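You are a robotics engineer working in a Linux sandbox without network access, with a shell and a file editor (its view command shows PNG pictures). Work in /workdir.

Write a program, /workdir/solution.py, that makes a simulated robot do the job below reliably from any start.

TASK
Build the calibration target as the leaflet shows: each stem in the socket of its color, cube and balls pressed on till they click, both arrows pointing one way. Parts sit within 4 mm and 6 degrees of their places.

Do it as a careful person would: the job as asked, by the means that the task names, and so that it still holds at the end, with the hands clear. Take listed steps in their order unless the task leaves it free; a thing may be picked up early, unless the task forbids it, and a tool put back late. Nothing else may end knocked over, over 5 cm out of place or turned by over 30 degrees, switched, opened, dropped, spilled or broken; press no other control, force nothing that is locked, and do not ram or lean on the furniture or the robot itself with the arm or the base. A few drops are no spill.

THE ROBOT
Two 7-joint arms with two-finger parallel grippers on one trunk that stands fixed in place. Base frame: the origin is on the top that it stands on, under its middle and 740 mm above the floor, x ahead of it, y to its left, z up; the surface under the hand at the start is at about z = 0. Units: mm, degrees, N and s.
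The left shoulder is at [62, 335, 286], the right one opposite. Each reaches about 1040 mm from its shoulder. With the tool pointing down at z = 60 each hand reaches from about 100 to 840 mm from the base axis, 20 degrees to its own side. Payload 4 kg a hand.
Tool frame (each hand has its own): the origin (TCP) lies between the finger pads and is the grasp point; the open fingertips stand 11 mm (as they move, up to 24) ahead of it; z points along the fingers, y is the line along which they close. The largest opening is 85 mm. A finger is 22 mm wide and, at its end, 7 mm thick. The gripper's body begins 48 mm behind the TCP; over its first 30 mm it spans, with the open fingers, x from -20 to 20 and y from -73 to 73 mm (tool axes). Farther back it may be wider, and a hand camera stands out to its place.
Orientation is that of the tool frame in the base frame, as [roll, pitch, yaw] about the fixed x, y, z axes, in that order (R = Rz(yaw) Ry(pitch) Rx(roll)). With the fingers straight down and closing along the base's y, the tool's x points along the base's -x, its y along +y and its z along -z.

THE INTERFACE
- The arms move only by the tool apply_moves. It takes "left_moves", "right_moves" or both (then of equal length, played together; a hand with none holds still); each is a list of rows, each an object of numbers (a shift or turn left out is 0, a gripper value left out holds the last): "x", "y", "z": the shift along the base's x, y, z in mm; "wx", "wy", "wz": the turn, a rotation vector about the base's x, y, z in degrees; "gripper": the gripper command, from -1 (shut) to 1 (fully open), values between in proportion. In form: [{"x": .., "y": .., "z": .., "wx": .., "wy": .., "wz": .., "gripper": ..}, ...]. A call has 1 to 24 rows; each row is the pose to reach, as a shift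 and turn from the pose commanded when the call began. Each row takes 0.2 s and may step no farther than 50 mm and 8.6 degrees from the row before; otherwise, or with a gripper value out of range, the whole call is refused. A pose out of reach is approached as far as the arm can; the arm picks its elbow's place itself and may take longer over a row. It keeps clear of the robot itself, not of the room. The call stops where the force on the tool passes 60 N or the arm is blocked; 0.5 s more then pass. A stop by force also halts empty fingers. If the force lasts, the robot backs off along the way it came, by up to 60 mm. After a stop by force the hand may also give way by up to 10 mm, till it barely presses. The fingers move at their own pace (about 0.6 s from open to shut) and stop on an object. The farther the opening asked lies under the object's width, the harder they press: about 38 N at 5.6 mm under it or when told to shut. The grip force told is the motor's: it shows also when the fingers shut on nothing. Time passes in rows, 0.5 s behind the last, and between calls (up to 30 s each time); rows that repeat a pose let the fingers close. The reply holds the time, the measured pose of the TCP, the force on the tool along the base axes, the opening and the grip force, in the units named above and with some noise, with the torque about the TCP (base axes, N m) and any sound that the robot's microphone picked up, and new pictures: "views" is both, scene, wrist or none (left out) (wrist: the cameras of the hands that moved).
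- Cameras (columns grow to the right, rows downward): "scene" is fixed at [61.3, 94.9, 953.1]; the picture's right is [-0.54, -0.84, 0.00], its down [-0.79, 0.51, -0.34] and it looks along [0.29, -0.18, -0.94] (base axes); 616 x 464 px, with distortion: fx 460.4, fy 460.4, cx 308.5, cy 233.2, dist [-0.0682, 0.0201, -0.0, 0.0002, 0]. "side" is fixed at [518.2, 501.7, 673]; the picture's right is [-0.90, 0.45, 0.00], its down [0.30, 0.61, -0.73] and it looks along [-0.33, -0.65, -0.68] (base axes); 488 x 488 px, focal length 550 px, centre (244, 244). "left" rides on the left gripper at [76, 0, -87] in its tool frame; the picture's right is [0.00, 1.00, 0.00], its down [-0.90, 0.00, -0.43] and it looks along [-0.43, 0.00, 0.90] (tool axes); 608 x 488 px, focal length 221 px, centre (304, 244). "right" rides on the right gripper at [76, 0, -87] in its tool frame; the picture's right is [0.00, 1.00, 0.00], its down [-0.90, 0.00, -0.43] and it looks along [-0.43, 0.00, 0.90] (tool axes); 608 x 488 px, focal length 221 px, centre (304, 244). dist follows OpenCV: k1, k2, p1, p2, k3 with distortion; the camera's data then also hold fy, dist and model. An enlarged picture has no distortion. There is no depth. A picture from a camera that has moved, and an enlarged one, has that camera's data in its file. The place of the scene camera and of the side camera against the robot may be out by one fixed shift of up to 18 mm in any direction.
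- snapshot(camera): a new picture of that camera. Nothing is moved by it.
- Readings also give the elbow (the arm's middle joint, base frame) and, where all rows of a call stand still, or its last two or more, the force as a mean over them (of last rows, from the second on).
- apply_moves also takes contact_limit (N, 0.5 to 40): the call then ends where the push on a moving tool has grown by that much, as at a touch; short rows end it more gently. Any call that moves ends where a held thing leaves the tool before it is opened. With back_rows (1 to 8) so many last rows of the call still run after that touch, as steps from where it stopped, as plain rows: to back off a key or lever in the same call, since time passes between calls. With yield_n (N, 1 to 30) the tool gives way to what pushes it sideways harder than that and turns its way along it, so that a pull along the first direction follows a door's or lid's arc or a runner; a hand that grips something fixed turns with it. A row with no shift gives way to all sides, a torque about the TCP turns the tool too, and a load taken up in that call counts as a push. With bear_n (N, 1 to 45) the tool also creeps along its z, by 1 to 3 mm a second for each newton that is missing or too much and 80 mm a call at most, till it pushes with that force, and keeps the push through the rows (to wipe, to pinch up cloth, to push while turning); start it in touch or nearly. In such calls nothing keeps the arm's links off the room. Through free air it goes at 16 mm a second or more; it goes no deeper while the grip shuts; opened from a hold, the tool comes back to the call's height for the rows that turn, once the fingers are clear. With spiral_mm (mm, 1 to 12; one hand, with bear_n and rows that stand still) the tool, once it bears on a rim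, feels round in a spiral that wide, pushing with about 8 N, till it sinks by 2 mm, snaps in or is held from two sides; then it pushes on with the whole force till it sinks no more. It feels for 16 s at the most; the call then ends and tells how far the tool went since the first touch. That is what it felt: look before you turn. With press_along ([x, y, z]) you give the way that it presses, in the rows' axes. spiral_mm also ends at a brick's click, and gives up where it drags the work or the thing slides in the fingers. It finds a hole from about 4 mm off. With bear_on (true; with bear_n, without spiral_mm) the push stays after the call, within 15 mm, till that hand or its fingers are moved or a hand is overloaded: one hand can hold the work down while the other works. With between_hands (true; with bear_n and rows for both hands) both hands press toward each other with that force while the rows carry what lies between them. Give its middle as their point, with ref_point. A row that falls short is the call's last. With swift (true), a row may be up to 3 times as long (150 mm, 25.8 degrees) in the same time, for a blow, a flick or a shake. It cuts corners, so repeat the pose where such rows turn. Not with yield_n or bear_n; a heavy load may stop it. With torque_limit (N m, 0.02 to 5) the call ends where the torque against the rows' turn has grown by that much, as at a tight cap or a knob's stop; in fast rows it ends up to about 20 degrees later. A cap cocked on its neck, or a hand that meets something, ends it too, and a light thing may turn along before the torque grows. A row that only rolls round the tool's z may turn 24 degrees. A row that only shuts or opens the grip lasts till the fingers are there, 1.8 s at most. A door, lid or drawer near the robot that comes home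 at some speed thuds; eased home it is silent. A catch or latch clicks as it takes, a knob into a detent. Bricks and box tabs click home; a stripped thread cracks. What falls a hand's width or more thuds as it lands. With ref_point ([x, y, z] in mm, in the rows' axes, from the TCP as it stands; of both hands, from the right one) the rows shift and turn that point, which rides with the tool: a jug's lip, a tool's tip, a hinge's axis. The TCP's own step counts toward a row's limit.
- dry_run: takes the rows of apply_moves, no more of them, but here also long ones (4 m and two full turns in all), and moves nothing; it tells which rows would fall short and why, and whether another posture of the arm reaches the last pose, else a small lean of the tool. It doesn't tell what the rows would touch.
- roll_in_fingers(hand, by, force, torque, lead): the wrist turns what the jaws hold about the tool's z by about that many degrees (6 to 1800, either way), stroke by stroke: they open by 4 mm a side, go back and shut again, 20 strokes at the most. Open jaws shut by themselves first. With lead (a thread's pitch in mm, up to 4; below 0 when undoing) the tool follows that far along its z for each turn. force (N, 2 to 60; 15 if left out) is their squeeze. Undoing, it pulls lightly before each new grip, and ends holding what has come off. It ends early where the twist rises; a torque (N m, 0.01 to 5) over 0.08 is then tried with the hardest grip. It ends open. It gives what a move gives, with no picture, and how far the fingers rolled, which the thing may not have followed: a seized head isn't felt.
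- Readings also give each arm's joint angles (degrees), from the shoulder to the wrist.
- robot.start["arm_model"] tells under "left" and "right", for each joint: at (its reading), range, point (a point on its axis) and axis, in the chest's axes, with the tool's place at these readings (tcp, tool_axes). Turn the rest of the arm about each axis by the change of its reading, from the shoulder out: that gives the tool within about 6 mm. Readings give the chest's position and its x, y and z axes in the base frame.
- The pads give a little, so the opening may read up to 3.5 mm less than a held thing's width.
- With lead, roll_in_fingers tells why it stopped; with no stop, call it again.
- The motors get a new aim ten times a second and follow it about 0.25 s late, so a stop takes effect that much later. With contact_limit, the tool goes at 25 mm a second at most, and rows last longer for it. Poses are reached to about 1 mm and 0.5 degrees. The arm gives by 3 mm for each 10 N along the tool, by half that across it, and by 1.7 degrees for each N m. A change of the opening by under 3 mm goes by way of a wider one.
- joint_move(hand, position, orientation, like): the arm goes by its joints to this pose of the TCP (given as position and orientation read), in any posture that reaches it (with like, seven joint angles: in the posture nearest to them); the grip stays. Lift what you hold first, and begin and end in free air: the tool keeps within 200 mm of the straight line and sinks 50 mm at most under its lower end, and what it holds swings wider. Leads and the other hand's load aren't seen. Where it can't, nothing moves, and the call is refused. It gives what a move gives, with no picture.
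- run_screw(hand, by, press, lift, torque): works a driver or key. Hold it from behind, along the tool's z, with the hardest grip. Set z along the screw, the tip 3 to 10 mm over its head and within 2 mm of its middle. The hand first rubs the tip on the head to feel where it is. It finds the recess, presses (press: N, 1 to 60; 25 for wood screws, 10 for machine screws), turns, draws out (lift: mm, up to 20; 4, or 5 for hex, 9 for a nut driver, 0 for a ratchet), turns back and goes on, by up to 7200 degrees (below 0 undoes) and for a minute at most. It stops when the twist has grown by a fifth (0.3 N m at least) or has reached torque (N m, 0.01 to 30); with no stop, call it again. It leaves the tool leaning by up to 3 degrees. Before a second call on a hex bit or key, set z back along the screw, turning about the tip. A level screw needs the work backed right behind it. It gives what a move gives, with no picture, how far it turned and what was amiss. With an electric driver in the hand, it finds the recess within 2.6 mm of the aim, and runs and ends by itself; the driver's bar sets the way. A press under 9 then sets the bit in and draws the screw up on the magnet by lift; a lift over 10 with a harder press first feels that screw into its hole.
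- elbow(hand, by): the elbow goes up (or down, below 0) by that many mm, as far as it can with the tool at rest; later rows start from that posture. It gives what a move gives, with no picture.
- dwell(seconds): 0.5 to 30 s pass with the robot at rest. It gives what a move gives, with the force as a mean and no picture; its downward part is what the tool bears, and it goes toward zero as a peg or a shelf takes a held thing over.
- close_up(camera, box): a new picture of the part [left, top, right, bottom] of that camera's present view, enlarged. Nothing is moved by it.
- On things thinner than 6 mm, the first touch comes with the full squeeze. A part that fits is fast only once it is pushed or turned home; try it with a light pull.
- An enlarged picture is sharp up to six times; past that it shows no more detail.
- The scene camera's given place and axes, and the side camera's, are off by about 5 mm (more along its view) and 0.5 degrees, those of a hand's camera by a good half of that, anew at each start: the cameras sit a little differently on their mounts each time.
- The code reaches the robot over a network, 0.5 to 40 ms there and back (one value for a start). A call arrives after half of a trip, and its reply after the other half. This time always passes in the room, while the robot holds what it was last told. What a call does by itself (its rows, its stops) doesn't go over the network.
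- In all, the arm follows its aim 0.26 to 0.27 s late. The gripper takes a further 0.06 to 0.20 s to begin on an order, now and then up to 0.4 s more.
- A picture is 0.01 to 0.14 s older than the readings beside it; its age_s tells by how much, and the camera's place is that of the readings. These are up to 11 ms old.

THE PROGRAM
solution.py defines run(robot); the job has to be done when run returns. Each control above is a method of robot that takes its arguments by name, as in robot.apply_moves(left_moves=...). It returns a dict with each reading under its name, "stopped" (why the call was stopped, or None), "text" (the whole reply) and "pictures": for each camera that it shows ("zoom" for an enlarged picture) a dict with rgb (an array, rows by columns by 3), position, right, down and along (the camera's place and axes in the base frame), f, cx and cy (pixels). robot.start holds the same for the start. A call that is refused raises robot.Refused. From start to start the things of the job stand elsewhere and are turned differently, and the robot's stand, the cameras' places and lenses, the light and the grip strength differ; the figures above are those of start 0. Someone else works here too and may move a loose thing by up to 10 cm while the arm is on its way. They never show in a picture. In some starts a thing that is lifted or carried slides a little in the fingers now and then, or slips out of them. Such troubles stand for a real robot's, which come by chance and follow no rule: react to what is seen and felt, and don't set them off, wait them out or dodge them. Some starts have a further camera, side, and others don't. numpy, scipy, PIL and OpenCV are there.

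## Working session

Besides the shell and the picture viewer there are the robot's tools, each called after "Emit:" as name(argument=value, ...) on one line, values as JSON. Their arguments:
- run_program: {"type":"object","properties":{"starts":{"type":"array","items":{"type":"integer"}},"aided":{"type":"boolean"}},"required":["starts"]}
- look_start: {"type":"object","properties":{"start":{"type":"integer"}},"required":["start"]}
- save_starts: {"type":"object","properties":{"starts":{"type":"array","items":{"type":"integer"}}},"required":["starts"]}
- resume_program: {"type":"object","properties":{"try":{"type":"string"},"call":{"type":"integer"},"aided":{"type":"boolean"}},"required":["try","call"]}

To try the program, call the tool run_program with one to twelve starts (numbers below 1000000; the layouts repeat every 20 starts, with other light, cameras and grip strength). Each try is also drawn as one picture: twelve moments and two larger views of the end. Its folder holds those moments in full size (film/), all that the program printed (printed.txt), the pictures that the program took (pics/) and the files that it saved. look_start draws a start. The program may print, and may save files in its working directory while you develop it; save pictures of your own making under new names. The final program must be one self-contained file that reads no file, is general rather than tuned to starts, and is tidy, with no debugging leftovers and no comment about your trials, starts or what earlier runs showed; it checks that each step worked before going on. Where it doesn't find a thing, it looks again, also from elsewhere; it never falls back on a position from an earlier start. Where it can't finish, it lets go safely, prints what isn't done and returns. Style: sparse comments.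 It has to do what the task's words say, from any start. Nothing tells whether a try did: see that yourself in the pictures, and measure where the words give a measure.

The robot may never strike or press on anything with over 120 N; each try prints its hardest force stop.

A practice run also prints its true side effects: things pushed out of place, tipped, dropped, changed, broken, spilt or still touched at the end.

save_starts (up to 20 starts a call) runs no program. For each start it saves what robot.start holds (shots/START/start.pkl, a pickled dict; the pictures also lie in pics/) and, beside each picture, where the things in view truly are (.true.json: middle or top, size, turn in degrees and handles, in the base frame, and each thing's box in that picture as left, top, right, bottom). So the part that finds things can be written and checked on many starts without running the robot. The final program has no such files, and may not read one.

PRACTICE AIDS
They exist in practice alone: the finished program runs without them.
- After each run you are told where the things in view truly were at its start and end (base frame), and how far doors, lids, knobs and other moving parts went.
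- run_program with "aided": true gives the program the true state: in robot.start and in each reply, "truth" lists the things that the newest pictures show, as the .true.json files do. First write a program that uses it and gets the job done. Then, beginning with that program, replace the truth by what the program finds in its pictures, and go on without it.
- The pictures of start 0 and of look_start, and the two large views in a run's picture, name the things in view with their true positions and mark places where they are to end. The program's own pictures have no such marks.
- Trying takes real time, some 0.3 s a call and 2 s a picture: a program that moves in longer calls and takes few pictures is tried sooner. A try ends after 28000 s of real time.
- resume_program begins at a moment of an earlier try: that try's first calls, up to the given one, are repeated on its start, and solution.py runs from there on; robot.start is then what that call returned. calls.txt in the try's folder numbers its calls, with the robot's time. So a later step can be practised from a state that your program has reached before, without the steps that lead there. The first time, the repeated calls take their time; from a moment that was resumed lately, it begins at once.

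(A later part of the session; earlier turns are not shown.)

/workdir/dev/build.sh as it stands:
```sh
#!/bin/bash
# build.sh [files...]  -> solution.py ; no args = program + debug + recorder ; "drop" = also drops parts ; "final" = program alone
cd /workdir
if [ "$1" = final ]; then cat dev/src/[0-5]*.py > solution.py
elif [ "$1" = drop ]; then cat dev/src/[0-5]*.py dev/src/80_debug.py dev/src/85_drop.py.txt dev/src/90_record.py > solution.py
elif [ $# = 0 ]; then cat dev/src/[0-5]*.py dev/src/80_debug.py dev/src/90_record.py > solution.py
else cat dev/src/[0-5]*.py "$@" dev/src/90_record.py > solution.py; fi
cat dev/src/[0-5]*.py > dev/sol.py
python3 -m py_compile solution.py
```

```bash
cd /workdir; cat dev/src/30_parts.py; sed -n 140,215p runs/050_start263/log.txt | cut -c1-220
```

```text
# ---------------------------------------------------------------- the parts

PITCHES = (0, 12, -12, 22, -22, 33, -33, 45, -45)
STEEP_PITCHES = (57, -57)


class Part:
    """A part is gripped at the height hold, which then lies depth ahead of the TCP; it sinks in by stroke."""

    spins = range(0, 360, 15)
    clicks = stands = True
    least_support = 0.5

    def __init__(self, name, seat):
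        self.name, self.seat = name, seat
        self.pose = self.home = self.arm = self.held = self.gripped = None
        self.failed_grasps, self.surroundings = [], np.zeros((0, 4))
        self.doubtful = self.done = False
        self.tries = 0

    @property
    def opening(self):
        return self.span + 10 if self.doubtful else self.width + 23

    @property
    def give(self):
        """How far closing fingers may shift and turn it."""
        return np.minimum(self.slack, 0.6) if lean(self.pose) < UPRIGHT else (0.6, 0.6, 0.2, 0.3, 0.3, 1.0)

    def take(self, arm, frame, home):
        self.arm, self.held, self.gripped, self.home = arm, inverse(arm.pose) @ frame, arm.width, home
        self.surroundings, self.tries = self.surroundings[:0], 0

    def middle(self, frame):
        return apply(frame, self.height / 2 * Z)

    def spine(self):
        return np.linspace(0, self.height, int(self.height / 14) + 2)[:, None] * Z

    def columns(self):
        points = apply(self.pose, self.spine())
        tops = points[:, 2] + self.radius * (lean(self.pose) > 30)
        return np.c_[points[:, :2], np.full(len(points), self.radius), tops]

    def hull(self):
        """Points on the part's outside."""
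        return np.vstack([self.spine() + self.radius * side for side in (X, Y, -X, -Y)])

    def headings(self, frame, _loosely):
        return range(0, 360, 15) if lean(frame) < UPRIGHT else heading(frame[:3, 2]) + np.array([0, 180])

    def holds(self, _loosely):
        """Heights on the part, each with a sidestep of the pads and a depth."""
        return [(self.hold, 0, self.depth)]

    def grasps(self, frame, loosely=False):
        """Hand poses round the part in that pose; a loose grasp need only serve to move it."""
        tips = hand_points(self.width)[:TIPS]
        pitches = PITCHES + STEEP_PITCHES if loosely else PITCHES
        for (hold, sidestep, depth), yaw, pitch in product(self.holds(loosely), self.headings(frame, loosely), pitches):
            point = apply(frame, hold * Z)
            floor = frame[2, 3] + 2.5 if lean(frame) < UPRIGHT else max(point[2] - self.width / 2, 0) + 1.5
            tool = hand_pose(point, yaw, pitch) @ shift(x=sidestep, z=-depth)
            yield shift(z=max(0, floor - apply(tool, tips)[:, 2].min())) @ tool

    def lying(self, point, yaw):
        return slanted((*point, self.width / 2), yaw, 90) @ shift(z=-self.hold)

    def find_fallen(self, overviews):
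        return find_pale_things(overviews, self.hold, self.radius)

    def attitudes(self, place):
        return [place]

    def resting(self, view, guess):
        """The upright pose near the guess that fits the picture best, and its support."""
        return search([view], self.shown, self.attitudes(guess), self.slack, 6, 2, self.hold * Z)

    def shown(self, eye):
        return self.outline(eye)

    def recognise(self, views, spot, seat):
        """The pose near the spot, in any attitude, that fits the pictures best, and its support."""
        guesses, fits = self.guesses(views, spot, seat), []
        for guess in (likeliest(views, self.outline, guesses, 0.6, 12) if guesses else []) + [seat]:
            outline = self.shown if lean(guess) < UPRIGHT else self.outline
            frame, support = locate(views, outline, guess, (2, 2, 2, 4, 4, 4), 2.0, pose(apply(guess, self.hold * Z)))
            fits.append((support, frame, outline))
        _, frame, outline = max(fits, key=lambda found: found[0])
        return frame, np.median([locate([view], outline, frame, (0.4, 0.4, 0.4, 1, 1, 1), 1.0)[1] for view in views])

    def close_up(self, arm, frame):
        return arm.look(apply(frame, 0.6 * self.height * Z), max(self.view_radius, 0.45 * self.height))


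class Cube(Part):
    width = span = height = CUBE_SIDE
    radius, hold, depth, stroke = 26.0, 20.0, 12.0, PEG_TOP - POST_TOP
    spins, seat_view = (0,), 95
    slack, play, view_radius = (3, 3, 0, 0, 0, 5), (0.5, 0.5, 3, 1, 1, 2), 40
    outline = staticmethod(cube_outline)
    find = staticmethod(find_cubes)

    def __init__(self):
        super().__init__("cube", shift(z=POST_TOP))

    def headings(self, frame, _loosely):
        axis = min(frame[:3, :3].T, key=lambda direction: abs(direction[2]))
        return heading(axis) + np.arange(0, 360, 90)

    def attitudes(self, place):
        return [place @ turn(z=yaw) for yaw in range(0, 360, 90)]

    def resting(self, view, guess):
        frame, support = super().resting(view, guess)
        return frame, min(support, share_on_edges(view, lambda eye: CUBE_ARROW, frame @ shift(z=CUBE_SIDE + 0.3)))

    def guesses(self, views, spot, _seat):
        """Poses it may have near the spot: first its upper face is found."""
        heights = [spot[2] + self.hold] + [floor + CUBE_SIDE for floor in FLOORS[:2]]
        level = [flat(spot, yaw, z) for z in heights for yaw in range(0, 90, 10)]
        leaning = [slanted((*spot[:2], CUBE_SIDE + 5), yaw, 25) for yaw in range(0, 360, 10)]
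        faces = [search(views, lambda eye: pattern, guesses, (3, 3, 5, 10, 10, 5), 20, 4)[0]
                 for pattern, guesses in product((CODE_SQUARE, CUBE_BOTTOM), (level, leaning))]
        return [face @ shift(z=-self.hold) @ pose(axes=axes) @ shift(z=-self.hold)
                for face, axes in product(faces, Rotation.create_group("O").as_matrix())]


class Stem(Part):
    width = span = 2 * STEM_RADIUS
    radius, depth, stroke = STEM_RADIUS, 4.5, FOOT_LENGTH
    clicks, stands, seat_view = False, False, 50
    slack, play, view_radius = (3, 3, 0, 0.5, 0.5, 0), (0.5, 0.5, 2, 0.4, 0.4, 0), 35

    def __init__(self, colour):
        super().__init__(f"{colour} stem", shift(*SOCKETS[colour], SOCKET_TOP - FOOT_LENGTH))
        self.colour, self.height = colour, STEM_LENGTH[colour]
        self.hold = self.height - 22.5

    def outline(self, eye):
        return stem_outline(self.height, eye)

    def shown(self, eye):
        return stem_outline(self.height, eye, FOOT_LENGTH + 1)

    def find(self, overviews):
        return find_stems(overviews, self.colour)

    def find_fallen(self, overviews):
        return find_fallen_stems(overviews, self.colour)

    def holds(self, loosely):
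        heights = np.arange(self.height - 14, 3, -9) if loosely else [self.hold]
        return [(hold, 0, self.depth) for hold in heights]

    def guesses(self, views, spot, seat):
        """Poses it may have near the spot, along the line of points that all views show in its colour."""
        steps = np.arange(-100, 100, 2.0)
        points = np.stack(np.meshgrid(spot[0] + steps, spot[1] + steps, np.arange(-8, 140, 2.0)), -1)
        points = points.reshape(len(steps) ** 2, -1, 3)
        votes = np.min([view.sample(view.project(points), coloured(view, self.colour)) for view in views], 0)
        in_socket = (np.linalg.norm(points[..., :2] - seat[:2, 3], axis=-1) < 18) & (points[..., 2] < SOCKET_TOP + 12)
        points = points[(votes > 0.5) & ~in_socket]
        if len(points) < 20:
            return []
        pairs = np.random.default_rng(0).choice(points, (200, 2))
        lines = [np.linalg.norm(np.cross(points - a, unit(b - a + 1e-6)), axis=1) for a, b in pairs]
        body = points[max(lines, key=lambda off: (off < 4).sum()) < 13]
        middle = body.mean(0)
        axis = np.linalg.svd(body - middle, full_matrices=False)[2][0]
        rough = [slanted(middle, heading(axis) + yaw, slant_of(axis) + slant)
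                 for yaw, slant in product((0, -6, 6), (0, -8, 8, -16, 16))]
        rough += [slanted((*middle[:2], floor + STEM_RADIUS), heading(axis), 90) for floor in (*FLOORS, SOCKET_TOP)]
        half = (self.height - FOOT_LENGTH - PIN_LENGTH) / 2 - 3
        frame, _ = search(views, lambda eye: flanks(eye, STEM_RADIUS, -half, half, 24), rough, (3, 3, 5, 5, 5, 5), 2, 2)
        middle, axis = frame[:3, 3], frame[:3, 2]
        return [slanted(middle, heading(way), slant_of(way)) @ shift(z=along - self.height / 2)
                for way in (axis, -axis) for along in np.arange(-45, 45.1, 1.5)]


class Ball(Part):
    width = 2 * BALL_RADIUS
    span = height = BALL_MIDDLE + BALL_RADIUS
    radius, hold, depth, stroke = BALL_RADIUS, BALL_MIDDLE, 9.0, PIN_LENGTH
    slack, play, view_radius = (3, 3, 0, 0, 0, 0), (0.7, 0.7, 3, 1, 1, 0), 28
    seat_view, lying_slant, least_support = 32, 78.5, 0.55
    outline = staticmethod(ball_outline)
    find = staticmethod(find_balls)

    def __init__(self, stem):
        super().__init__(f"ball on the {stem.name}", stem.seat @ shift(z=stem.height - PIN_LENGTH))
        self.stem = stem

    def holds(self, loosely):
        if loosely:
            return list(product([self.height / 2], (0, 4, -4), (self.depth, 16)))
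        return super().holds(loosely)

    def headings(self, frame, loosely):
        return range(0, 360, 15) if loosely else super().headings(frame, loosely)

    def lying(self, point, yaw):
        """One that stands on its head is only tipped so far that it topples."""
        slant = max(self.lying_slant, lean(self.pose) - 45)
        return slanted((*point, BALL_RADIUS), yaw, slant) @ shift(z=-BALL_MIDDLE)

    def guesses(self, views, spot, _seat):
        """Poses it may have near the spot: first its sphere is found."""
        heights = [spot[2] + 3] + [floor + rise for floor in FLOORS for rise in (BALL_RADIUS, BALL_MIDDLE)]
        steps = np.arange(-30, 30.1, 1.5)
        middle = find_sphere(views, np.array(list(product(spot[0] + steps, spot[1] + steps, heights))))
        middle, _ = locate(views, partial(sphere_outline, middle=0 * Z), pose(middle), (1, 1, 3, 0, 0, 0), 1.5)
        standing = min(abs(middle[2, 3] - BALL_MIDDLE - floor) for floor in FLOORS) < 2
        attitudes = [(0, 0)] * int(standing) + list(product(range(0, 360, 10), (45, self.lying_slant, 110, 145)))
        frames = [slanted(middle[:3, 3], yaw, slant) for yaw, slant in attitudes]
        frames += [shift(x, y) @ slanted((*middle[:2, 3], floor + BALL_RADIUS), 0, 180)
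                   for floor, x, y in product(FLOORS, *[np.arange(-6, 6.1, 1.5)] * 2)]
        return [frame @ shift(z=-BALL_MIDDLE) for frame in frames]


def overlaps(points, columns):
    """For each point and column: how far the point lies inside the column's side and under its top."""
    low, high = points[:, :2].min(0) - 50, points[:, :2].max(0) + 50
    reach = np.linalg.norm(np.clip(columns[:, :2], low, high) - columns[:, :2], axis=1)
    near = columns[reach < columns[:, 2]]
    side = near[:, 2] - np.hypot(points[:, :1] - near[:, 0], points[:, 1:2] - near[:, 1])
    return side, near[:, 3] - points[:, 2:]


def intrusion(points, columns):
    """How deep each of a hand's points lies in the columns; all but the fingertips keep off the table too."""
    depth = np.minimum(*overlaps(points, columns)).max(1, initial=-99)
    depth[TIPS:] = np.maximum(depth[TIPS:], 5 - points[TIPS:, 2])
    return depth


def crowding(depth):
    return (np.clip(np.sort(depth)[-8:] + 12, 0, 40) ** 2).sum() / 4


def headroom(points, columns, margin=18.0):
    """How far the points have to rise to clear the columns."""
    side, under = overlaps(points, columns)
    return max(under[side > -margin].max(initial=-99), -points[:, 2].min())


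  [676] inspect (289.6 -179.4 0.0 y-0.0 l0.0) sup [0.54, 0.46, 0.99, 0.99, 0.37, 0.37] TRUE (array([-0.6,  0.4,  0.5]), 0)
  [676] plan ball on the blue stem right (289.6 -179.4 27.5 y105.0 l0.0) height 93 1 goal (164.6 -49.0 132.0 y-3.3 l0.0)
  [684] held moved [ 0.   0.  -0.1] [-0.   0.1  0. ] sup [0.94, 0.65, 0.94, 0.94, 0.71] TRUE (array([ 0.2,  0.2, -0.7]), 0)
  [684] fetched [ 0.3 -0.1  0.   0.   0.  -0. ] sup [0.94, 0.94, 0.71] w 24.0 TRUE (array([ 1.1,  0.5, 25.5]), 0)
  [688] base (201.4 9.8 -0.0 y11.8 l0.0) True sup [0.75]
  [692] right (188.4 40.9 141.2 y101.9 l0.1) F [ 0.3 -0.4 -0.6] w 32.1 ['heard: thud']
  [694] DROP ball on the blue stem (188.4 40.9 141.2 y101.9 l0.1) 0.0
[694] ball on the blue stem: (dropped on purpose)
  [710] assign ball on the blue stem [262.5  22.5] ? TRUE ([188.0, 41.0, 30.0], 0)
  [710] survey base (201.4 9.8 -0.0 y11.8 l0.0) bal?(262.5 22.5 0 y0 l0)
[731] ball on the blue stem: it is not where it was expected
  [756] assign ball on the blue stem [187.5  45. ] ? TRUE ([188.0, 41.0, 30.0], 0)
  [756] survey base (201.4 9.8 -0.0 y11.8 l0.0) bal?(187.5 45 0 y0 l0)
[787] ball on the blue stem: it is not where it was expected
  [807] assign ball on the blue stem [175.  80.] ? TRUE ([188.0, 41.0, 30.0], 0)
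  [807] survey base (201.4 9.8 -0.0 y11.8 l0.0) bal?(175 80 0 y0 l0)
[830] ball on the blue stem: it is not where it was expected
  [846] swing left (419.9 380.1 380.0 y-90.2 l0.0) [-9.  7. -1. 86.  0. 88. 98.]
  [856] assign ball on the blue stem [157.4   0.6] ? TRUE ([188.0, 41.0, 30.0], 0)
  [856] survey base (201.4 9.8 -0.0 y11.8 l0.0) bal?(157.4 0.6 -0 y-168.2 l0)
[875] ball on the blue stem: it is not where it was expected
  [896] assign ball on the blue stem [127.5  20. ] ? TRUE ([188.0, 41.0, 30.0], 0)
  [896] survey base (201.4 9.8 -0.0 y11.8 l0.0) bal?(127.5 20 0 y0 l0)
[918] ball on the blue stem: it is not where it was expected
  [942] assign ball on the blue stem [210.6 -34.3] ? TRUE ([188.0, 41.0, 30.0], 0)
  [942] survey base (201.4 9.8 -0.0 y11.8 l0.0) bal?(210.6 -34.3 -0 y-78.2 l0)
[959] ball on the blue stem: it is not where it was expected
  [976] swing right (420.3 -380.1 380.2 y90.0 l0.1) [-10.   7.  -2.  86.   0.  87.  98.]
  [985] assign ball on the blue stem [ 377.5 -252.5]  TRUE ([188.0, 41.0, 30.0], 0)
  [985] survey base (201.4 9.8 -0.0 y11.8 l0.0) bal(377.5 -252.5 0 y0 l0)
  [985] plan ball on the blue stem right (377.5 -252.5 27.5 y90.0 l0.0) height 293 1 goal (164.7 -49.0 132.0 y-18.2 l0.0)
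[992] ball on the blue stem: it is not seen standing where it was expected
[1014] ball on the blue stem: it is not where it was expected
  [1038] assign ball on the blue stem [422.5 157.5] ? TRUE ([188.0, 41.0, 30.0], 0)
  [1038] survey base (201.4 9.8 -0.0 y11.8 l0.0) bal?(422.5 157.5 0 y0 l0)
[1058] ball on the blue stem: it is not where it was expected
  [1080] assign ball on the blue stem [267.5 -62.5]  TRUE ([188.0, 41.0, 30.0], 0)
  [1080] survey base (201.4 9.8 -0.0 y11.8 l0.0) bal(267.5 -62.5 0 y0 l0)
  [1080] plan ball on the blue stem right (269.2 -65.4 28.8 y120.0 l22.0) height 309 1 goal (164.7 -49.0 132.0 y-93.2 l0.0)
[1089] ball on the blue stem: it is not seen standing where it was expected
[1111] ball on the blue stem: it is not where it was expected
  [1131] assign ball on the blue stem [262.5  22.5] ? TRUE ([188.0, 41.0, 30.0], 0)
  [1131] survey base (201.4 9.8 -0.0 y11.8 l0.0) bal?(262.5 22.5 0 y0 l0)
[1150] ball on the blue stem: it is not where it was expected
  [1172] assign ball on the blue stem [150.   67.5] ? TRUE ([188.0, 41.0, 30.0], 0)
  [1172] survey base (201.4 9.8 -0.0 y11.8 l0.0) bal?(150 67.5 0 y0 l0)
[1199] ball on the blue stem: it is not where it was expected
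  [1215] swing left (420.4 379.5 380.0 y-90.2 l0.1) [-10.   7.  -2.  86.   0.  87.  98.]
  [1229] assign ball on the blue stem [ 365. -100.]  TRUE ([188.0, 41.0, 30.0], 0)
  [1229] survey base (201.4 9.8 -0.0 y11.8 l0.0) bal(365 -100 0 y0 l0)
  [1235] plan ball on the blue stem left (365.0 -100.0 27.5 y-165.0 l0.0) height 309 1 goal (164.7 -49.0 132.0 y71.8 l0.0)
[1240] ball on the blue stem: it is not seen standing where it was expected
[1264] ball on the blue stem: it is not where it was expected
  [1284] assign ball on the blue stem [ 377.5 -255. ]  TRUE ([188.0, 41.0, 30.0], 0)
  [1284] survey base (201.4 9.8 -0.0 y11.8 l0.0) bal(377.5 -255 0 y0 l0)
  [1284] plan ball on the blue stem right (377.5 -255.0 27.5 y90.0 l0.0) height 293 1 goal (164.7 -49.0 132.0 y-18.2 l0.0)
[1290] ball on the blue stem: it is not seen standing where it was expected
[1312] ball on the blue stem: it is not where it was expected
  [1336] assign ball on the blue stem [425.  132.5] ? TRUE ([188.0, 41.0, 30.0], 0)
  [1336] survey base (201.4 9.8 -0.0 y11.8 l0.0) bal?(425 132.5 0 y0 l0)
[1355] ball on the blue stem: it is not where it was expected
  [1376] assign ball on the blue stem [267.5 -62.5]  TRUE ([188.0, 41.0, 30.0], 0)
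  [1376] survey base (201.4 9.8 -0.0 y11.8 l0.0) bal(267.5 -62.5 0 y0 l0)
  [1376] plan ball on the blue stem right (269.2 -65.4 28.8 y120.0 l22.0) height 309 1 goal (164.7 -49.0 132.0 y-93.2 l0.0)
[1385] ball on the blue stem: it is not seen standing where it was expected
[1407] ball on the blue stem: it is not where it was expected
  [1429] assign ball on the blue stem [185.   82.5] ? TRUE ([188.0, 41.0, 30.0], 0)
  [1429] survey base (201.4 9.8 -0.0 y11.8 l0.0) bal?(185 82.5 0 y0 l0)
[1452] ball on the blue stem: it is not where it was expected
  [1473] assign ball on the blue stem [127.5  20. ] ? TRUE ([188.0, 41.0, 30.0], 0)
  [1473] survey base (201.4 9.8 -0.0 y11.8 l0.0) bal?(127.5 20 0 y0 l0)
[1493] ball on the blue stem: it is not where it was expected
[1502] Not done: ball on the blue stem
[1502] real seconds 1358
```

```bash
cd /workdir/dev; cat t29.py; cat harvest.py | head -70; cat hs.py; cat t51.py; cat viz.py; ls ../runs/050_start263 ../runs/050_start263/pics | head -30
```

```text
# t29.py DIR t0 t1 : sheet of the pictures taken in that time span
from viz import *
from replay import records
d,recs=records('/workdir/runs/'+sys.argv[1]); t=0; ims=[]
for n,k,r in recs:
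    if isinstance(r,dict):
        t=r.get('time',t)
        if float(sys.argv[2])<=t<=float(sys.argv[3]):
            for c,p in r.get('pictures',{}).items():
                if len(sys.argv)<5 or c in sys.argv[4:]: print(t,p['file']); ims.append(np.array(Image.open(p['file']).convert('RGB')))
sheet(ims,3,scale=.75)
"""harvest.py DIR : replays a run and pickles its surveys / examines / inspects with the truth to dev/sets/DIR.pkl"""
import sys,os,pickle,copy,types,io,contextlib,numpy as np,cv2
from replay import *
cv2.setNumThreads(1)
name=sys.argv[1]; d,recs=records('/workdir/runs/'+name)
os.makedirs('/tmp/h_'+name,exist_ok=True); os.chdir('/tmp/h_'+name)
text=open(d+'/solution.py').read().split('import pickle as _pk')[0]
m=types.ModuleType('m'); exec(compile(text,'solution','exec'),m.__dict__)
R=Fake(recs,float(sys.argv[2]) if len(sys.argv)>2 else 1e9); VIEWS=[]; vi=m.View.__init__; OUT=[]
def init(s,pic,*a,**k):
    vi(s,pic,*a,**k); s.pic={k:v for k,v in pic.items() if k!='rgb'}; VIEWS.append(s)
    for k in range(max(0,len(VIEWS)-30),len(VIEWS)-20): VIEWS[k]=None
m.View.__init__=init
def pack(vs): return [(v.pic,v.frame.copy()) for v in vs if v]
def truth(a,b):
    out={}
    for n,k,r in recs[a:b+1]:
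        if isinstance(r,dict):
            for t in r.get('truth',[]): out[(t['name'],tuple(np.round(np.array(t['centre'])/6)))]=t
    return list(out.values())
def state(j): return dict(base=j.base,parts=[(p.name,None if p.pose is None else p.pose.copy(),p.done,p.doubtful) for p in j.parts],clutter=j.clutter.copy(),body=j.body.copy(),table=j.table,mistaken=list(j.mistaken),mounts=[a.mount for a in j.arms])
def hook(kind,get):
    f=getattr(m.Job,kind)
    def g(j,*a):
        n,i,st,t=len(VIEWS),R.i,state(j),R.time; ok=False
        try: r=f(j,*a); ok=True; return r
        finally:
            part=get(a); vs=VIEWS[n:]
            OUT.append(dict(kind=kind,t=t,call=i,run=name,part=part and part.name,state=st,after=state(j),ok=ok,views=pack(vs),truth=truth(i+1,R.i)))
    setattr(m.Job,kind,g)
hook('survey',lambda a:a[0] if a else None); hook('examine',lambda a:a[0]); hook('inspect',lambda a:a[1])
with contextlib.redirect_stdout(io.StringIO()):
    try: m.Job(R).run()
    except End: pass
os.makedirs('/workdir/dev/sets',exist_ok=True); pickle.dump(OUT,open(f'/workdir/dev/sets/{name}.pkl','wb')); print(name,len(OUT),R.time)
import pickle,glob,numpy as np,sol
from PIL import Image
from viz import *
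def sets(kind=None,runs='*'):
    for f in sorted(glob.glob(f'/workdir/dev/sets/{runs}.pkl')):
        for e in pickle.load(open(f,'rb')):
            if kind in (None,e['kind']): yield e
def views(e): return [sol.View(dict(p,rgb=np.array(Image.open(p['file']).convert('RGB'))),f.copy()) for p,f in e['views'] if '/000_' not in p['file']]
def tname(n): return 'marker ball' if n.startswith('ball') else 'code cube' if n=='cube' else n
def mkparts():
    stems=[sol.Stem(c) for c in sol.STEM_LENGTH]; return {p.name:p for p in [sol.Cube(),*stems,*map(sol.Ball,reversed(stems))]}
def part_of(e):
    p=mkparts()[e['part']]
    for n,T,done,doubt in e['state']['parts']:
        if n==p.name: p.pose,p.doubtful=T,doubt
    return p
def true_near(e,c):
    ts=[t for t in e['truth'] if t['name']==tname(e['part'])]
    return min(ts,key=lambda t:np.hypot(*(np.array(t['centre'])-c)[:2]),default=None)
from hs import *
import sys,time
ims=[]
for e in sets('examine',sys.argv[1]):
    p=part_of(e); vs=views(e)[::2]; spot=p.middle(p.pose); t=true_near(e,spot)
    for v in vs: v.balance=Overview(views(e)[1]).view.balance
    t0=time.time(); f,s=p.recognise(vs,spot,e['state']['base']@p.seat)
    print(round(e['t']),spot.round(0),len(vs),'sup %.2f'%s,p.middle(f).round(1),round(lean(f)),round(heading(f[:3,2])),t and t['centre'],'%.1fs'%(time.time()-t0),flush=True)
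    if len(ims)<12: ims+=[show(v,p.outline,f) for v in vs]
sheet(ims,3,scale=.66)
import sys,pickle,os
from sol import *
from PIL import Image
np.set_printoptions(precision=2,suppress=True,linewidth=200)
def overlay(view,rows,out=None,col=(255,0,255),s=1):
    im=cv2.resize(view.rgb,None,fx=s,fy=s,interpolation=cv2.INTER_CUBIC) if out is None else out
    im=im.copy()
    for u in view.project(rows[:,:3]):
        if np.abs(u).max()<5000: cv2.circle(im,tuple(np.round(((u+.5)*s-.5)*8).astype(int)),8,col,-1,cv2.LINE_AA,3)
    return im
def show(view,outline,T,**k): return overlay(view,placed(T,outline(apply(inverse(T),view.eye))),**k)
def sheet(ims,cols=3,name='m.png',scale=1):
    if scale!=1: ims=[cv2.resize(i,None,fx=scale,fy=scale,interpolation=cv2.INTER_AREA) for i in ims]
    w=max(i.shape[1] for i in ims);h=max(i.shape[0] for i in ims)
    W=np.zeros((h*((len(ims)+cols-1)//cols),w*cols,3),np.uint8)
    for k,i in enumerate(ims): W[k//cols*h:k//cols*h+i.shape[0],k%cols*w:k%cols*w+i.shape[1]]=i
    Image.fromarray(W).save('/workdir/dev/'+name)
def oldview(f,m):
    d=pickle.load(open(f,'rb'));c=d['pic'];tool=pose(d['pose'][d['cam']][0],View.given_frame(c)[:3,:3]@CAMERA_AXES.T)
    v=View(c,tool@shift(76.3+m[0],m[1],-86.7+m[2])@turn(*m[3:])@pose(axes=CAMERA_AXES)); v.tool=tool; return v
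def kept(f):
    d=pickle.load(open(f,'rb')); return View(d,d['frame'])
../runs/050_start263:
calls.txt
film
film.png
log.txt
pics
printed.txt
rec.pkl
solution.py

../runs/050_start263/pics:
000_left.json
000_left.png
000_right.json
000_right.png
000_scene.json
000_scene.png
000_side.json
000_side.png
006_scene.json
006_scene.png
009_left.json
009_left.png
016_right.json
016_right.png
022_right.json
022_right.png
023_zoom.json
023_zoom.png
027_zoom.json
```

```bash
cd /workdir/dev; cat src/10_vision.py
```

```text
# ---------------------------------------------------------------- pictures

class View:
    def __init__(self, picture, frame=None, balance=1.0):
        self.rgb = picture["rgb"]
        self.smooth = cv2.GaussianBlur(self.rgb.astype(np.float32), (0, 0), 0.9)
        self.size = np.array(self.rgb.shape[1::-1])
        self.focal = np.array([picture["f"], picture.get("fy", picture["f"])])
        self.centre = np.array([picture["cx"], picture["cy"]]) - 0.5
        self.bend = np.array(picture.get("dist", (0, 0)), float)[:2]
        self.frame = self.given_frame(picture) if frame is None else frame
        self.balance = balance

    @staticmethod
    def given_frame(picture):
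        axes = np.array([picture["right"], picture["down"], picture["along"]]).T
        return pose(picture["position"], Rotation.from_matrix(axes).as_matrix())

    @property
    def eye(self):
        return self.frame[:3, 3]

    def stretch(self, plane):
        square = np.minimum((plane ** 2).sum(-1, keepdims=True), 4)
        return 1 + self.bend[0] * square + self.bend[1] * square ** 2

    def project(self, points):
        local = (np.asarray(points, float) - self.eye) @ self.frame[:3, :3]
        plane = local[..., :2] / np.maximum(local[..., 2:], 1e-3)
        return self.centre + self.focal * plane * self.stretch(plane)

    def scale(self, point):
        """Pixels per mm at that point."""
        return self.focal[0] / max((point - self.eye) @ self.frame[:3, 2], 1.0)

    def inside(self, pixels, margin=1):
        return ((pixels >= margin) & (pixels <= self.size - 1 - margin)).all(-1)

    def sample(self, pixels, image=None):
        image = self.smooth if image is None else image
        grid = np.clip(pixels, -9, 9999).astype(np.float32)
        grid = grid if grid.ndim == 3 else grid[None]
        values = cv2.remap(image, grid[..., 0], grid[..., 1], cv2.INTER_LINEAR,
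                           borderMode=cv2.BORDER_REPLICATE)
        return values if np.ndim(pixels) == 3 else values[0]


# ---------------------------------------------------------------- outlines
# An outline lists visible edge points in the part's frame. Each row holds the point,
# the tangent, the outward direction and the tone: 1 where the inside is the brighter
# side, -1 where it is the darker, 0 where it may be either.

def edge_rows(points, tangents, outward, tone):
    points, tangents, outward = np.broadcast_arrays(points, tangents, outward)
    return np.c_[points, tangents, outward, np.full(len(points), tone)]


def ring(centre, radius, tone=0, count=40, axis=Z):
    first = unit(np.cross(axis, X if abs(axis[0]) < 0.9 else Y))
    angles = np.arange(count)[:, None] * 2 * np.pi / count
    outward = np.cos(angles) * first + np.sin(angles) * np.cross(axis, first)
    return edge_rows(centre + radius * outward, np.cross(axis, outward), outward, tone)


def line(start, end, outward, tone=0, count=10):
    share = (np.arange(count)[:, None] + 1) / (count + 1)
    return edge_rows(start + share * (end - start), unit(end - start), outward, tone)


def polygon(corners, tone, spacing):
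    """The corners run anticlockwise in the plane z = 0."""
    corners = np.c_[corners, np.zeros(len(corners))]
    return np.vstack([line(a, b, unit(np.cross(b - a, Z)), tone, int(np.linalg.norm(b - a) / spacing) + 1)
                      for a, b in zip(corners, np.roll(corners, -1, 0))])


def placed(frame, rows):
    axes = frame[:3, :3].T
    return np.c_[apply(frame, rows[:, :3]), rows[:, 3:6] @ axes, rows[:, 6:9] @ axes, rows[:, 9]]


def flanks(eye, radius, low, high, count):
    rows, distance = [np.zeros((0, 10))], np.hypot(*eye[:2])
    if distance > 1.5 * radius:
        for angle in math.atan2(eye[1], eye[0]) + np.array([-1, 1]) * math.acos(radius / distance):
            outward = np.array([math.cos(angle), math.sin(angle), 0])
            rows.append(line(radius * outward + low * Z, radius * outward + high * Z, outward, 0, count))
    return np.vstack(rows)


def cylinder(eye, radius, low, high, count):
    """Both rims and both flanks, hidden stretches included."""
    rims = [ring(z * Z, radius, 0, 32) for z in (low, high)]
    return np.vstack([*rims, flanks(eye, radius, low, high, count)])


def unhidden(rows, eye, girth):
    """Drops what a turned body, of radius girth(z), hides from the eye."""
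    steps = np.geomspace(0.6, 60, 28)[:, None, None]
    path = rows[:, :3] + steps * unit(eye - rows[:, :3])
    return rows[~(np.hypot(path[..., 0], path[..., 1]) < girth(path[..., 2]) - 0.08).any(0)]


def stem_girth(length, z):
    shoulder = length - PIN_LENGTH
    profile = [(0, FOOT_RADIUS - 1), (1, FOOT_RADIUS), (FOOT_LENGTH, FOOT_RADIUS),
               (FOOT_LENGTH + 0.4, STEM_RADIUS), (shoulder - 0.5, STEM_RADIUS), (shoulder - 0.1, STEM_RADIUS - 0.5),
               (shoulder, PIN_RADIUS), (length - 1, PIN_RADIUS), (length, PIN_RADIUS - 1)]
    return np.interp(z, *zip(*profile), left=0, right=0)


def stem_outline(length, eye, above=0.0):
    shoulder = length - PIN_LENGTH
    rows = np.vstack([cylinder(eye, FOOT_RADIUS, 1.0, FOOT_LENGTH, 8),
                      cylinder(eye, STEM_RADIUS, FOOT_LENGTH + 0.4, shoulder - 0.5, 24),
                      cylinder(eye, PIN_RADIUS, shoulder, length - 1.0, 5)])
    return unhidden(rows[rows[:, 2] >= above], eye, partial(stem_girth, length))


def ball_girth(z):
    sphere = np.sqrt(np.maximum(BALL_RADIUS ** 2 - (z - BALL_MIDDLE) ** 2, 0))
    return np.maximum(sphere, COLLAR_RADIUS * ((z > 0) & (z < BALL_MIDDLE)))


def sphere_outline(eye, middle=BALL_MIDDLE * Z):
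    share = BALL_RADIUS / np.linalg.norm(eye - middle)
    axis = unit(eye - middle)
    return ring(middle + BALL_RADIUS * share * axis, BALL_RADIUS * math.sqrt(1 - share ** 2), 0, 60, axis)


def ball_outline(eye):
    seam = BALL_MIDDLE - math.sqrt(BALL_RADIUS ** 2 - COLLAR_RADIUS ** 2)
    rows = [sphere_outline(eye), cylinder(eye, COLLAR_RADIUS, 0.0, seam, 6), ring(0 * Z, COLLAR_RADIUS, 0, 45)]
    return unhidden(np.vstack(rows), eye, ball_girth)


def square(side, tone):
    return polygon(side / 2 * np.array([(1, 1), (-1, 1), (-1, -1), (1, -1)]), tone, 2.0)


CODE_SQUARE = square(28.24, -1)
CUBE_ARROW = polygon([(12, 0), (-1, 10.3), (-1, 3.6), (-11, 3.6), (-11, -3.6), (-1, -3.6), (-1, -10.3)], 1, 2.0)
CUBE_BOTTOM = np.vstack([square(CUBE_SIDE, 0), square(CUBE_BORE, -1)])
CUBE_FACES = [(turn(), np.vstack([CODE_SQUARE, CUBE_ARROW])), (turn(x=180), CUBE_BOTTOM),
              *((turn(z=yaw) @ turn(y=90), CODE_SQUARE) for yaw in range(0, 360, 90))]


def cube_outline(eye):
    rows = [np.zeros((0, 10))]
    for face, pattern in CUBE_FACES:
        frame = shift(z=CUBE_SIDE / 2) @ face @ shift(z=CUBE_SIDE / 2 + 0.3)
        if unit(eye - frame[:3, 3]) @ frame[:3, 2] > 0.25:
            rows.append(placed(frame, pattern))
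    return np.vstack(rows)


def base_outline(eye, empty=tuple(SOCKETS)):
    rows = []
    for colour, (x, y) in SOCKETS.items():
        rows.append(ring(np.array([x, y, SOCKET_TOP]), SOCKET_RADIUS, 1, 36))
        if colour in empty:
            rows.append(ring(np.array([x, y, SOCKET_TOP]), SOCKET_BORE, -1, 28))
    rim = ring(DISC_TOP * Z, DISC_RADIUS, -1, 90)
    rows.append(rim[((eye - rim[:, :3]) * rim[:, 6:9]).sum(1) < 0])
    return np.vstack(rows)


# ---------------------------------------------------------------- fitting outlines to edges

def in_picture(view, rows):
    """Pixels and outward picture normals of an outline in the base frame."""
    pixels = view.project(rows[:, :3])
    tangents = view.project(rows[:, :3] + 0.05 * rows[:, 3:6]) - pixels
    normals = unit(tangents[:, ::-1] * (1, -1))
    outward = view.project(rows[:, :3] + 0.05 * rows[:, 6:9]) - pixels
    return pixels, normals * np.where((normals * outward).sum(1) < 0, -1, 1)[:, None]


def contrast(inner, outer, tone):
    """Relative strength of an edge of the expected tone."""
    step = inner - outer
    strength = np.where(tone == 0, np.linalg.norm(step, axis=-1) / 1.4,
                        tone * (inner.max(-1) - outer.max(-1)))
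    return strength / (0.5 * (inner + outer).mean(-1) + 40)


def nearest_edges(view, rows, reach):
    """For each outline point: the edge pixel, the normal, its offset and whether there is an edge."""
    pixels, normals = in_picture(view, rows)
    span = max(3.0, reach * view.scale(rows[:, :3].mean(0)))
    offsets = np.arange(-math.ceil(span) - 1, math.ceil(span) + 1.1, 0.5)
    profile = view.sample(pixels[:, None] + offsets[:, None] * normals[:, None])
    inner, outer, offsets = profile[:, :-4], profile[:, 4:], offsets[2:-2]
    strength = contrast(inner, outer, rows[:, 9:])
    peak = (strength[:, 1:-1] >= strength[:, :-2]) & (strength[:, 1:-1] > strength[:, 2:])
    merit = peak * np.sqrt(np.maximum(strength[:, 1:-1], 0)) * np.exp(-(offsets[1:-1] / span) ** 2)
    best = merit.argmax(1) + 1
    index = np.arange(len(rows))
    slope = np.linalg.norm(inner - outer, axis=-1)
    before, at, after = (slope[index, best + k] for k in (-1, 0, 1))
    offset = offsets[best] + 0.25 * np.clip((before - after) / np.minimum(before - 2 * at + after, -1e-6), -2, 2)
    found = (merit.max(1) > 0) & (strength[index, best] > 0.035) & view.inside(pixels, 3)
    return pixels + offset[:, None] * normals, normals, offset, found


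def solve(misses, start, spread, tolerance, worth):
    """Robust least squares with a prior about zero; all the misses count as worth independent ones."""
    values = start.copy()
    for _ in range(2):
        miss = misses(values)
        slopes = np.array([(misses(values + 1e-3 * e) - miss) / 1e-3 for e in np.eye(len(values))]).T
        weights = worth / max(len(miss), worth) / (1 + (miss / tolerance) ** 2) ** 1.5 / 0.3 ** 2
        normal = slopes.T @ (slopes * weights[:, None]) + np.diag(spread ** -2.0)
        values -= np.linalg.solve(normal, slopes.T @ (weights * miss) + values / spread ** 2)
    return values


def fit(views, outline, place, spread, reach, start=0.0):
    """Fits the values of place(values, view), a part's pose, to the views' edges.

    Gives the values and the share of the outline that lies on edges.
    """
    spread = np.maximum(np.asarray(spread, float), 1e-3)
    values = np.zeros(len(spread)) + start
    reaches = np.r_[np.geomspace(reach, 0.4, 5), 0.4]
    for step, width in enumerate(reaches):
        marks, hits = [], [np.zeros(1)]
        for view in views:
            frame = place(values, view)
            rows = outline(apply(inverse(frame), view.eye))
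            if len(rows):
                edges, normals, offsets, found = nearest_edges(view, placed(frame, rows), width)
                scale = view.scale(frame[:3, 3])
                marks.append((view, rows[found, :3], edges[found], normals[found] / scale))
                hits.append(found & (np.abs(offsets) < max(1.2, 0.25 * scale)))
        if step == len(reaches) - 1 or not marks:
            return values, np.concatenate(hits).mean()

        def misses(trial):
            return np.concatenate([((view.project(apply(place(trial, view), points)) - edges) * normals).sum(1)
                                   for view, points, edges, normals in marks])

        values = solve(misses, values, spread, 0.4 * width, 20 * len(views) ** 2)


def locate(views, outline, guess, spread, reach=2.0, about=None):
    """Refines a part's pose; spread bounds its shifts and turns in the frame about."""
    about = guess if about is None else about
    rest = inverse(about) @ guess

    def place(values, _view=None):
        return about @ nudge(values) @ rest

    values, support = fit(views, outline, place, spread, reach)
    return place(values), support


def share_on_edges(view, outline, frame):
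    return locate([view], outline, frame, np.zeros(6), 0.4)[1]


def merits(view, outline, guesses, blur):
    """How well each guess's outline lies on the picture's edges, at a coarse scale."""
    width = max(1.0, blur * view.scale(guesses[0][:3, 3]))
    image = cv2.GaussianBlur(view.smooth, (0, 0), 0.5 * width)
    result, rows, seen_from = [], None, None
    for guess in guesses:
        eye = apply(inverse(guess), view.eye)
        if rows is None or unit(eye) @ seen_from < 0.995:
            rows, seen_from = outline(eye), unit(eye)
        if not len(rows):
            result.append(0.0)
            continue
        pixels, normals = in_picture(view, placed(guess, rows))
        inner, outer = view.sample(np.array([pixels - width * normals, pixels + width * normals]), image)
        strength = np.clip(contrast(inner, outer, rows[:, 9]), -0.3, 0.3) * view.inside(pixels)
        result.append(strength.sum() / (len(rows) + 10))
    return np.array(result)


def likeliest(views, outline, guesses, blur, count=3):
    total = sum(merits(view, outline, guesses, blur) for view in views)
    return [guesses[i] for i in np.argsort(total)[::-1][:count]]


def search(views, outline, guesses, spread, radius, step, middle=0 * Z):
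    """The pose within the radius of any guess that fits the pictures best, and its support."""
    offsets = np.arange(-radius, radius + 0.1, step)
    around = [shift(x, y) @ guess for guess in guesses for x, y in product(offsets, repeat=2)]
    fits = [locate(views, outline, guess, spread, step, pose(apply(guess, middle)))
            for guess in guesses[:1] + likeliest(views, outline, around, step / 2)]
    return max(fits, key=lambda found: found[1])


def find_sphere(views, middles):
    """The one of those points round which the views show the sharpest rim of a ball."""
    total, centre = 0, middles.mean(0)
    for view in views:
        rows = sphere_outline(view.eye - centre, 0 * Z)
        width = max(1.0, 0.75 * view.scale(centre))
        across = width * in_picture(view, placed(pose(centre), rows))[1]
        along = across[:, ::-1] * (1, -1)
        pixels = view.project(middles[:, None] + rows[:, :3])
        core, inner, outer, beyond, left, right = (
            view.sample(pixels + step) for step in (-3 * across, -across, across, 3 * across, -along, along))
        sharpness = (contrast(inner, outer, 0) - contrast(left, right, 0)
                     - (contrast(core, inner, 0) + contrast(outer, beyond, 0)) / 2)
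        total = total + (np.tanh(np.maximum(sharpness, 0) / 0.08) * view.inside(pixels)).mean(1)
    return middles[total.argmax()]
```

```bash
cd /workdir/dev; ./build.sh >/dev/null 2>&1; cd /workdir/dev; timeout 560 python3 t29.py 050_start263 757 787 zoom | tail -5
```

```text
769.5 /workdir/runs/050_start263/pics/670_zoom.png
779.2 /workdir/runs/050_start263/pics/677_zoom.png
786.9 /workdir/runs/050_start263/pics/684_zoom.png
```

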